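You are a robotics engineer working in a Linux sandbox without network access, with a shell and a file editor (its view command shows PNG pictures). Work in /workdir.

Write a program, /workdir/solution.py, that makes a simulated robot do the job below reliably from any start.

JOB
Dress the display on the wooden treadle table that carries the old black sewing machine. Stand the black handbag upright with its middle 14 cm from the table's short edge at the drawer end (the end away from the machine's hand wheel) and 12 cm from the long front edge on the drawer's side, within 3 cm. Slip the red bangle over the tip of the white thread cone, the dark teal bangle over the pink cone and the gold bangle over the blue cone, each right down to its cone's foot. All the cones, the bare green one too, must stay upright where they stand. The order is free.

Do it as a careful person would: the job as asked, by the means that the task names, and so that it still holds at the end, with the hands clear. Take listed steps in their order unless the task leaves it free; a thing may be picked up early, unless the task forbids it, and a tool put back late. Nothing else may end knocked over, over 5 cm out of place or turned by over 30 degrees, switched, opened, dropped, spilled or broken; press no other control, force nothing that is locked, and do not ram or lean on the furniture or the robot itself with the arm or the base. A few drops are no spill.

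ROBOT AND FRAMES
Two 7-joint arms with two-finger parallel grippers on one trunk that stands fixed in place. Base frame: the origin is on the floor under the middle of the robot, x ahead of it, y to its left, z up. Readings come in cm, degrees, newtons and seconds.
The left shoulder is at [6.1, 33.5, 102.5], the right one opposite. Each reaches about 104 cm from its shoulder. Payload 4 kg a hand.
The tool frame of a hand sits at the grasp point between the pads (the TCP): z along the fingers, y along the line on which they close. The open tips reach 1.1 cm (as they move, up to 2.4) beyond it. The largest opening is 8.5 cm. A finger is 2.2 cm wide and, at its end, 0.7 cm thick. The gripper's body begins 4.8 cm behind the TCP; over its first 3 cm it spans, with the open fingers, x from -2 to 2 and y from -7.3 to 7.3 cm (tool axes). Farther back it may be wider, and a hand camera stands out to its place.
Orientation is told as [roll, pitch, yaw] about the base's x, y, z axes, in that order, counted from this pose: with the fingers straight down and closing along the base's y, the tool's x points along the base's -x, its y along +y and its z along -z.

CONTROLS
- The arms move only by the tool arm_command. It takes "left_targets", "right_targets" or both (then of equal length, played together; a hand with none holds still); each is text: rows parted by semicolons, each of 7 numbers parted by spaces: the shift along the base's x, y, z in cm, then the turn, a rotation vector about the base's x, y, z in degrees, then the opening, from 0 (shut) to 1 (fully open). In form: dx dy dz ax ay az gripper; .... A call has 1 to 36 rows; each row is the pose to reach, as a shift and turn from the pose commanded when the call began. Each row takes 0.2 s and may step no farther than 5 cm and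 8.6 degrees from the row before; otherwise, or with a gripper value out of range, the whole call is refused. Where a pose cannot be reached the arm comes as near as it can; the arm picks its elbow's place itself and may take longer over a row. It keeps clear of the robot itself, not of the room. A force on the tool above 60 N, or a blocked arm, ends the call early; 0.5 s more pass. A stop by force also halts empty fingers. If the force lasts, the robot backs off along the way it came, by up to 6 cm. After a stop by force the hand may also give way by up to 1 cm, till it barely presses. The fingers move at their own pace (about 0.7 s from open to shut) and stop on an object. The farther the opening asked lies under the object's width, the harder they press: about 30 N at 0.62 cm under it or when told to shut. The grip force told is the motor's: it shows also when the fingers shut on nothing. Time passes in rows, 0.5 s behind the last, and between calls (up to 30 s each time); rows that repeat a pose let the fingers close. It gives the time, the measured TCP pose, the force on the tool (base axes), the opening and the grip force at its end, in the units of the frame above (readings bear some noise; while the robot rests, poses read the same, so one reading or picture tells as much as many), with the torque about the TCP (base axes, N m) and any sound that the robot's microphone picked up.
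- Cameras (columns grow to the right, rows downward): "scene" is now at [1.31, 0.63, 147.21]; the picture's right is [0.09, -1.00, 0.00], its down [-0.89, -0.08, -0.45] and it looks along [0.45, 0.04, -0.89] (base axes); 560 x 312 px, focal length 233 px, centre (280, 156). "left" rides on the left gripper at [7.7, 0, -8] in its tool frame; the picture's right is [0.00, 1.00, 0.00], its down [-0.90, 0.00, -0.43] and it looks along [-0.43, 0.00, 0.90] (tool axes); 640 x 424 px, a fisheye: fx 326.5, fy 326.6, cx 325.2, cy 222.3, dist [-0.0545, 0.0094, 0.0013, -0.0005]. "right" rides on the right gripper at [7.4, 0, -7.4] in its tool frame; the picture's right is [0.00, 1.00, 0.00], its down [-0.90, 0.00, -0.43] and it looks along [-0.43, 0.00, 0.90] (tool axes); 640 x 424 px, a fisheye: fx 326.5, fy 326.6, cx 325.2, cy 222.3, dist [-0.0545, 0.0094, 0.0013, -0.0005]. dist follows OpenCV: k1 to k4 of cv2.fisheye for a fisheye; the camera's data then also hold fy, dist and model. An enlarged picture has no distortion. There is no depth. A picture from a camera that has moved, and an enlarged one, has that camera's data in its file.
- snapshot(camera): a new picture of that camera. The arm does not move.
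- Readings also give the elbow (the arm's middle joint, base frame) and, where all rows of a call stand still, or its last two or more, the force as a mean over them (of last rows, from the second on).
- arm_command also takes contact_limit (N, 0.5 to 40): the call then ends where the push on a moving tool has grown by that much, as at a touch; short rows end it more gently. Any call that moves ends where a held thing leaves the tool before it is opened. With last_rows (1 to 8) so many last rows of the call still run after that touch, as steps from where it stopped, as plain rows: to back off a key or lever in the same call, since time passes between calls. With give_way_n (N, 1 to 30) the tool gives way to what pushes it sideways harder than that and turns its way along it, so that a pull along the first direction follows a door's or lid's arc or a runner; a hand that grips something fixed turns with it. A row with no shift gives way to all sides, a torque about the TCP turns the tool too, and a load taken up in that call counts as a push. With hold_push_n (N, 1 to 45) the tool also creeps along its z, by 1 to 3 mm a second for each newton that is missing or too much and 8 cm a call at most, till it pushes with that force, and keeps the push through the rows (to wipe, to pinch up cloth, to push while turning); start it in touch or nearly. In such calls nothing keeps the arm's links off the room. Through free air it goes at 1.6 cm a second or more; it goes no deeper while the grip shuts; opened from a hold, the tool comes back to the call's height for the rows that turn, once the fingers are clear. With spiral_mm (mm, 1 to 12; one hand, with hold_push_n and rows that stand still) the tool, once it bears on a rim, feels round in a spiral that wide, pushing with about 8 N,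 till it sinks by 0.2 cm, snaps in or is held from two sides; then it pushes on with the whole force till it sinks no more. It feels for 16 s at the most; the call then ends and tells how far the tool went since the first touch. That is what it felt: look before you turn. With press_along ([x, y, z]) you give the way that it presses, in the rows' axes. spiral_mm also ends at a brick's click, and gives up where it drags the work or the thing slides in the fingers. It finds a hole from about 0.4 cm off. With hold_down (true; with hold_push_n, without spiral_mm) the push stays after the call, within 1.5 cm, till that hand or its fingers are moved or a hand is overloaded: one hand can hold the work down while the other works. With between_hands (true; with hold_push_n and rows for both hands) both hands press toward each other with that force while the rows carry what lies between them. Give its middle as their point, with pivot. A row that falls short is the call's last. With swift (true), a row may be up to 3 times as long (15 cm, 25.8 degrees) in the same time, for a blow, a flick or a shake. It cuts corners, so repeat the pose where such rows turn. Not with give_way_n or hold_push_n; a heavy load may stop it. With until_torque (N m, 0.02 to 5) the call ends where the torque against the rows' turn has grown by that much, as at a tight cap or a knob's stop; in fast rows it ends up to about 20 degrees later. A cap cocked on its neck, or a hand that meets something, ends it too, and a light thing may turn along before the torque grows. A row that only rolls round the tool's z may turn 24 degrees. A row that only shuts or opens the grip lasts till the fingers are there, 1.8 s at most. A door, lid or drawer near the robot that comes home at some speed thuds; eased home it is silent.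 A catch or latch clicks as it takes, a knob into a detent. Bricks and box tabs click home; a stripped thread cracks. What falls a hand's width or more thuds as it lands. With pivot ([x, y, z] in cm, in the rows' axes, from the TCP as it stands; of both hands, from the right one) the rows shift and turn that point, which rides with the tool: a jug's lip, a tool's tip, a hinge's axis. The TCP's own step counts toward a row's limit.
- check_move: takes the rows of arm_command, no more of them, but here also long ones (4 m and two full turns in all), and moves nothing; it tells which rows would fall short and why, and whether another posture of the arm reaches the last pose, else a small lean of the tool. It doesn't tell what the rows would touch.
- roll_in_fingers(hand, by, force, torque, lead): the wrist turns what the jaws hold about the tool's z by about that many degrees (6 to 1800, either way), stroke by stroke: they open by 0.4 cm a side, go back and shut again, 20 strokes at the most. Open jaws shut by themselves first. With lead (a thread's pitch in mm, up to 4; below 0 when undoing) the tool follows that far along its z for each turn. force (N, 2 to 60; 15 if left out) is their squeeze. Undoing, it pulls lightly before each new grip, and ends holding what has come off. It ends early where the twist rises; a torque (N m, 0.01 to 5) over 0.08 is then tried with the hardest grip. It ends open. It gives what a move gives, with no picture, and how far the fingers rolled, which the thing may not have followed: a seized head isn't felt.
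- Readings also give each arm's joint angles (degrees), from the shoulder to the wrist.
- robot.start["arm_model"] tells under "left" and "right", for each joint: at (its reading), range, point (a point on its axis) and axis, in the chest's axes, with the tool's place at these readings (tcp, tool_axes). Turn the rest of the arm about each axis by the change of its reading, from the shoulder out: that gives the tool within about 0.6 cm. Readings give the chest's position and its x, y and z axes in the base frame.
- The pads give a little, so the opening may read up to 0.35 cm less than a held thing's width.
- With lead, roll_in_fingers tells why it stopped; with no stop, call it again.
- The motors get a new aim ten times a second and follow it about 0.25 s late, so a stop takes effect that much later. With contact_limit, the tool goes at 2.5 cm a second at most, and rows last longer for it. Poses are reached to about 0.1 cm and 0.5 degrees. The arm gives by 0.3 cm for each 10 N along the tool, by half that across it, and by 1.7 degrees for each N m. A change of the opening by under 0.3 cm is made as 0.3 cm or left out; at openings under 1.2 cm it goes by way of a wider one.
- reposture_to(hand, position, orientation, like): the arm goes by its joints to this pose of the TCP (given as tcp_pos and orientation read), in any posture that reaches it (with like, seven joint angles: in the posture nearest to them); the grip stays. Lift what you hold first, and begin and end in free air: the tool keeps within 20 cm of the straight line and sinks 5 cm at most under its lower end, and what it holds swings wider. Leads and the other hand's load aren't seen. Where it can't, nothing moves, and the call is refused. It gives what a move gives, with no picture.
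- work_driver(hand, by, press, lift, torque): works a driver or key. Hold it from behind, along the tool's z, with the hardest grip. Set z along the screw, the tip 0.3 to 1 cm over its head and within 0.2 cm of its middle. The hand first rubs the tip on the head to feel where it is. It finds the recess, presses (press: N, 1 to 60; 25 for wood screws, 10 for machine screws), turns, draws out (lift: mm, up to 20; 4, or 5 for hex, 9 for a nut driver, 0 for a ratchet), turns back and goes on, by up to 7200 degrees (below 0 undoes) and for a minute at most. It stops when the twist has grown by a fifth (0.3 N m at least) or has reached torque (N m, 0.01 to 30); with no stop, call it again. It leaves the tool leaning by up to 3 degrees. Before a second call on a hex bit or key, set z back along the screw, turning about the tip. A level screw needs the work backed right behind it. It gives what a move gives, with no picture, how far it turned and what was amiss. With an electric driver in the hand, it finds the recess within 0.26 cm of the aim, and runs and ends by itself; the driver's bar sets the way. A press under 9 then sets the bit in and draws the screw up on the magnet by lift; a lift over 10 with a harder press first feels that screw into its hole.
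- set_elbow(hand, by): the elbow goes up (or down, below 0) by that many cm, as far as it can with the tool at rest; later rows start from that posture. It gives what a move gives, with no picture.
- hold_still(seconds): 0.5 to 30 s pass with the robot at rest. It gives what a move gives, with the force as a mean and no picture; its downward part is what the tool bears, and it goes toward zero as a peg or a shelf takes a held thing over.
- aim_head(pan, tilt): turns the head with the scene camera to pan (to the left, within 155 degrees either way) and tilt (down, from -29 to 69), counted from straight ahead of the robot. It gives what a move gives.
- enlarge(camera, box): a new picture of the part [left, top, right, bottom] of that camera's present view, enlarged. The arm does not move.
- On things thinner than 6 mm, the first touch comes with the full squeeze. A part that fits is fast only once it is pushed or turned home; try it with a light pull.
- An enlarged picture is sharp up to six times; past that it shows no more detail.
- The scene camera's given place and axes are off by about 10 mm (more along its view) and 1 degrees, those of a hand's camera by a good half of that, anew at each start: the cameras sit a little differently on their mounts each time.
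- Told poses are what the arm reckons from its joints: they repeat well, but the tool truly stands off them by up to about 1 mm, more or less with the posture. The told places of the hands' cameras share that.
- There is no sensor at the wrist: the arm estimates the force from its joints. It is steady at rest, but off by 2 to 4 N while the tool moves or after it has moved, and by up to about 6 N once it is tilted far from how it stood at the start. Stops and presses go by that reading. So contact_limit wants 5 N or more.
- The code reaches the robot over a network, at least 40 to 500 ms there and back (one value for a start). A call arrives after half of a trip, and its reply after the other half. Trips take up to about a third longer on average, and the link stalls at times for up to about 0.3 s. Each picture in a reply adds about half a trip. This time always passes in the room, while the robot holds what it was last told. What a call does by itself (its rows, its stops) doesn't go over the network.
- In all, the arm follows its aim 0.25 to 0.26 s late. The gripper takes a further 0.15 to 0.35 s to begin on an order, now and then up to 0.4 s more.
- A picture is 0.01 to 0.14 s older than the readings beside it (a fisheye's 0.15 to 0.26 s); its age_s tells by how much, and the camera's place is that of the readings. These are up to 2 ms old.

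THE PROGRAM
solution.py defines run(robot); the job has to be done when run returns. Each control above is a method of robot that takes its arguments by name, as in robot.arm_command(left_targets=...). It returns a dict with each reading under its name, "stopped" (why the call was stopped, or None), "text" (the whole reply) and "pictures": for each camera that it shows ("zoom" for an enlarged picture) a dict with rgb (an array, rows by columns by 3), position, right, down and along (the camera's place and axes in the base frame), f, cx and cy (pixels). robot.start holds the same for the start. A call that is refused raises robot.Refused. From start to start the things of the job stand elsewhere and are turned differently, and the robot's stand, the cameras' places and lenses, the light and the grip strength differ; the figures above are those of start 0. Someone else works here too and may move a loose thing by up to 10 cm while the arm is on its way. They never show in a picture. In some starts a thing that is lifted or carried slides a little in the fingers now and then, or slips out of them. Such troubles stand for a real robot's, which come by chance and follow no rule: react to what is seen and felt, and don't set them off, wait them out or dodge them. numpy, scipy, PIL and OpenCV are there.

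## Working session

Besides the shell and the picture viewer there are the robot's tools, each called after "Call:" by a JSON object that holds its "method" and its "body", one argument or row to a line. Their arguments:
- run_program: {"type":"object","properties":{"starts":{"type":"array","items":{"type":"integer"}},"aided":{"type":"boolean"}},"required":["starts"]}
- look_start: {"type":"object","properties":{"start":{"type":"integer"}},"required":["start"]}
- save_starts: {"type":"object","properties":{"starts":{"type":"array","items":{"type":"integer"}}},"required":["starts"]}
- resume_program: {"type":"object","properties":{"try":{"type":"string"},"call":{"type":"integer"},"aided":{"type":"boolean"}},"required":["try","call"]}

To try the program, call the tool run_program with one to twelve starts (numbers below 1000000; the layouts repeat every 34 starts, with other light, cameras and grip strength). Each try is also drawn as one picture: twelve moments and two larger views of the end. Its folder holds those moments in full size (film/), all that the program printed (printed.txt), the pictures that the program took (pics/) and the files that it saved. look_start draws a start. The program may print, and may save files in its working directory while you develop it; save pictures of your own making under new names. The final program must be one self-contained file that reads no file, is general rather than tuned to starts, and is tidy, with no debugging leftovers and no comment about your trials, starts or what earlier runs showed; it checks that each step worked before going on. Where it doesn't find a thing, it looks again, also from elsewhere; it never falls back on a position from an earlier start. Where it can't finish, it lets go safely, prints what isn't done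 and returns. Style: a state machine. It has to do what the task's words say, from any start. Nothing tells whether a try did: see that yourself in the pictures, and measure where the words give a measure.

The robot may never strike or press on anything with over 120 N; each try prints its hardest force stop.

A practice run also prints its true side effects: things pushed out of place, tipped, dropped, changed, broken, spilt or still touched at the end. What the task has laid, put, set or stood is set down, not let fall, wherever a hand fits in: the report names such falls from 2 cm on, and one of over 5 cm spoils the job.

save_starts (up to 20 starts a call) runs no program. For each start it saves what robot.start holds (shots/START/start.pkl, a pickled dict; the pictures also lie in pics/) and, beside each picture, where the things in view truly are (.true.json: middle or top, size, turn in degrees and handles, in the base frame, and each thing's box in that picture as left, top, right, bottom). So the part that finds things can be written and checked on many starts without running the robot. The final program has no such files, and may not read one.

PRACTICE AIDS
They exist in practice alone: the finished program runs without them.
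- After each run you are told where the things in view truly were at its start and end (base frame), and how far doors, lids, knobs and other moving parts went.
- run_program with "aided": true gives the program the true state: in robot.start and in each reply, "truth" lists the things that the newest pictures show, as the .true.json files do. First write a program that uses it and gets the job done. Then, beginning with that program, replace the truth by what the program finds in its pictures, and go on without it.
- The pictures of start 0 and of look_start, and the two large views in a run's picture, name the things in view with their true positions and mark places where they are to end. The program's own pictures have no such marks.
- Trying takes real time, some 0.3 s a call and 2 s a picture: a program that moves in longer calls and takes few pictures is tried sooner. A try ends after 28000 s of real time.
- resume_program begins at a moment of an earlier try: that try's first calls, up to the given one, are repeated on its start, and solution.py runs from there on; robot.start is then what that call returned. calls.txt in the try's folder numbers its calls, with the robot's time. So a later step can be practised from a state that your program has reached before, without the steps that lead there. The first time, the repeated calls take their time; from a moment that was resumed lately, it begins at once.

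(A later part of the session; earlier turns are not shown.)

View /workdir/my/a.png

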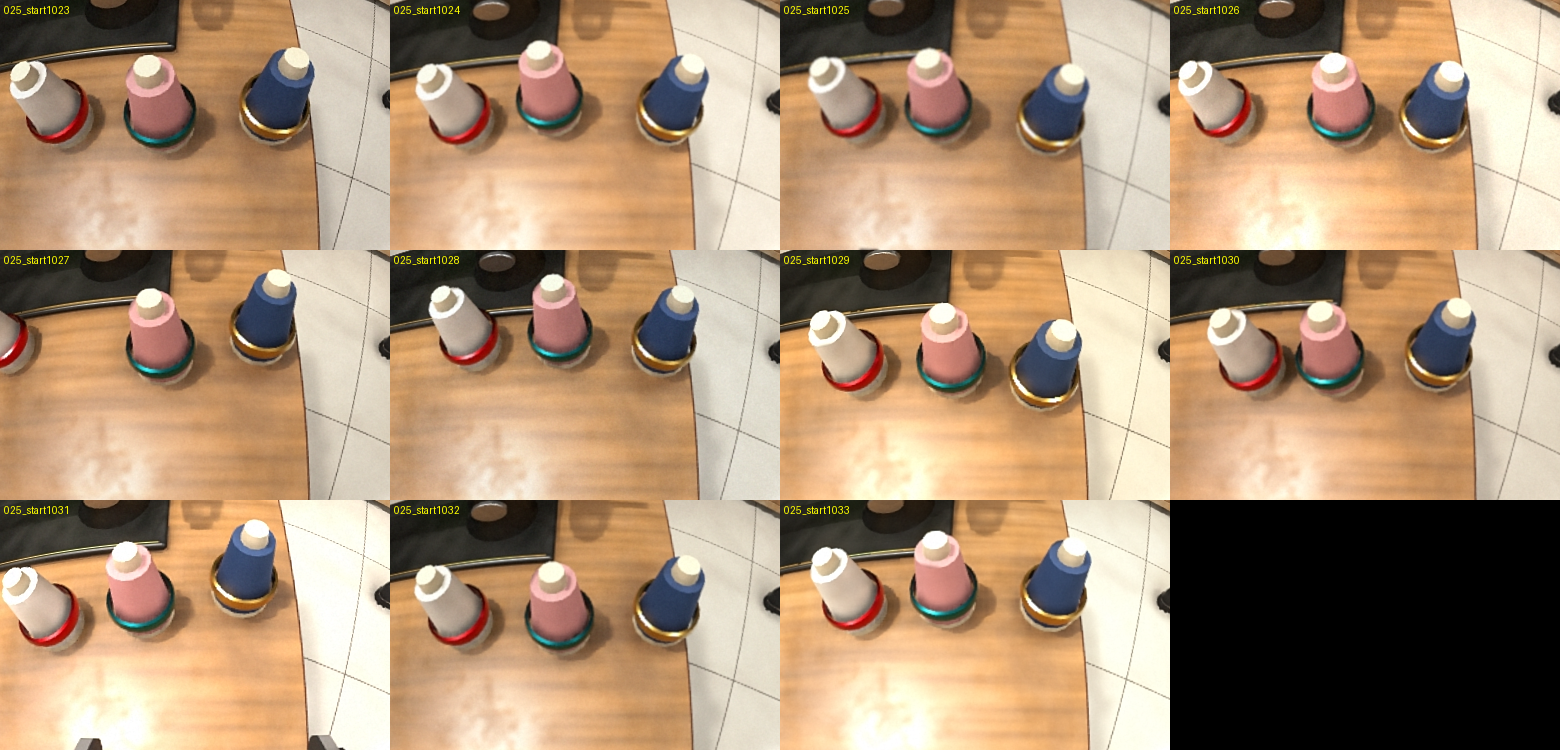

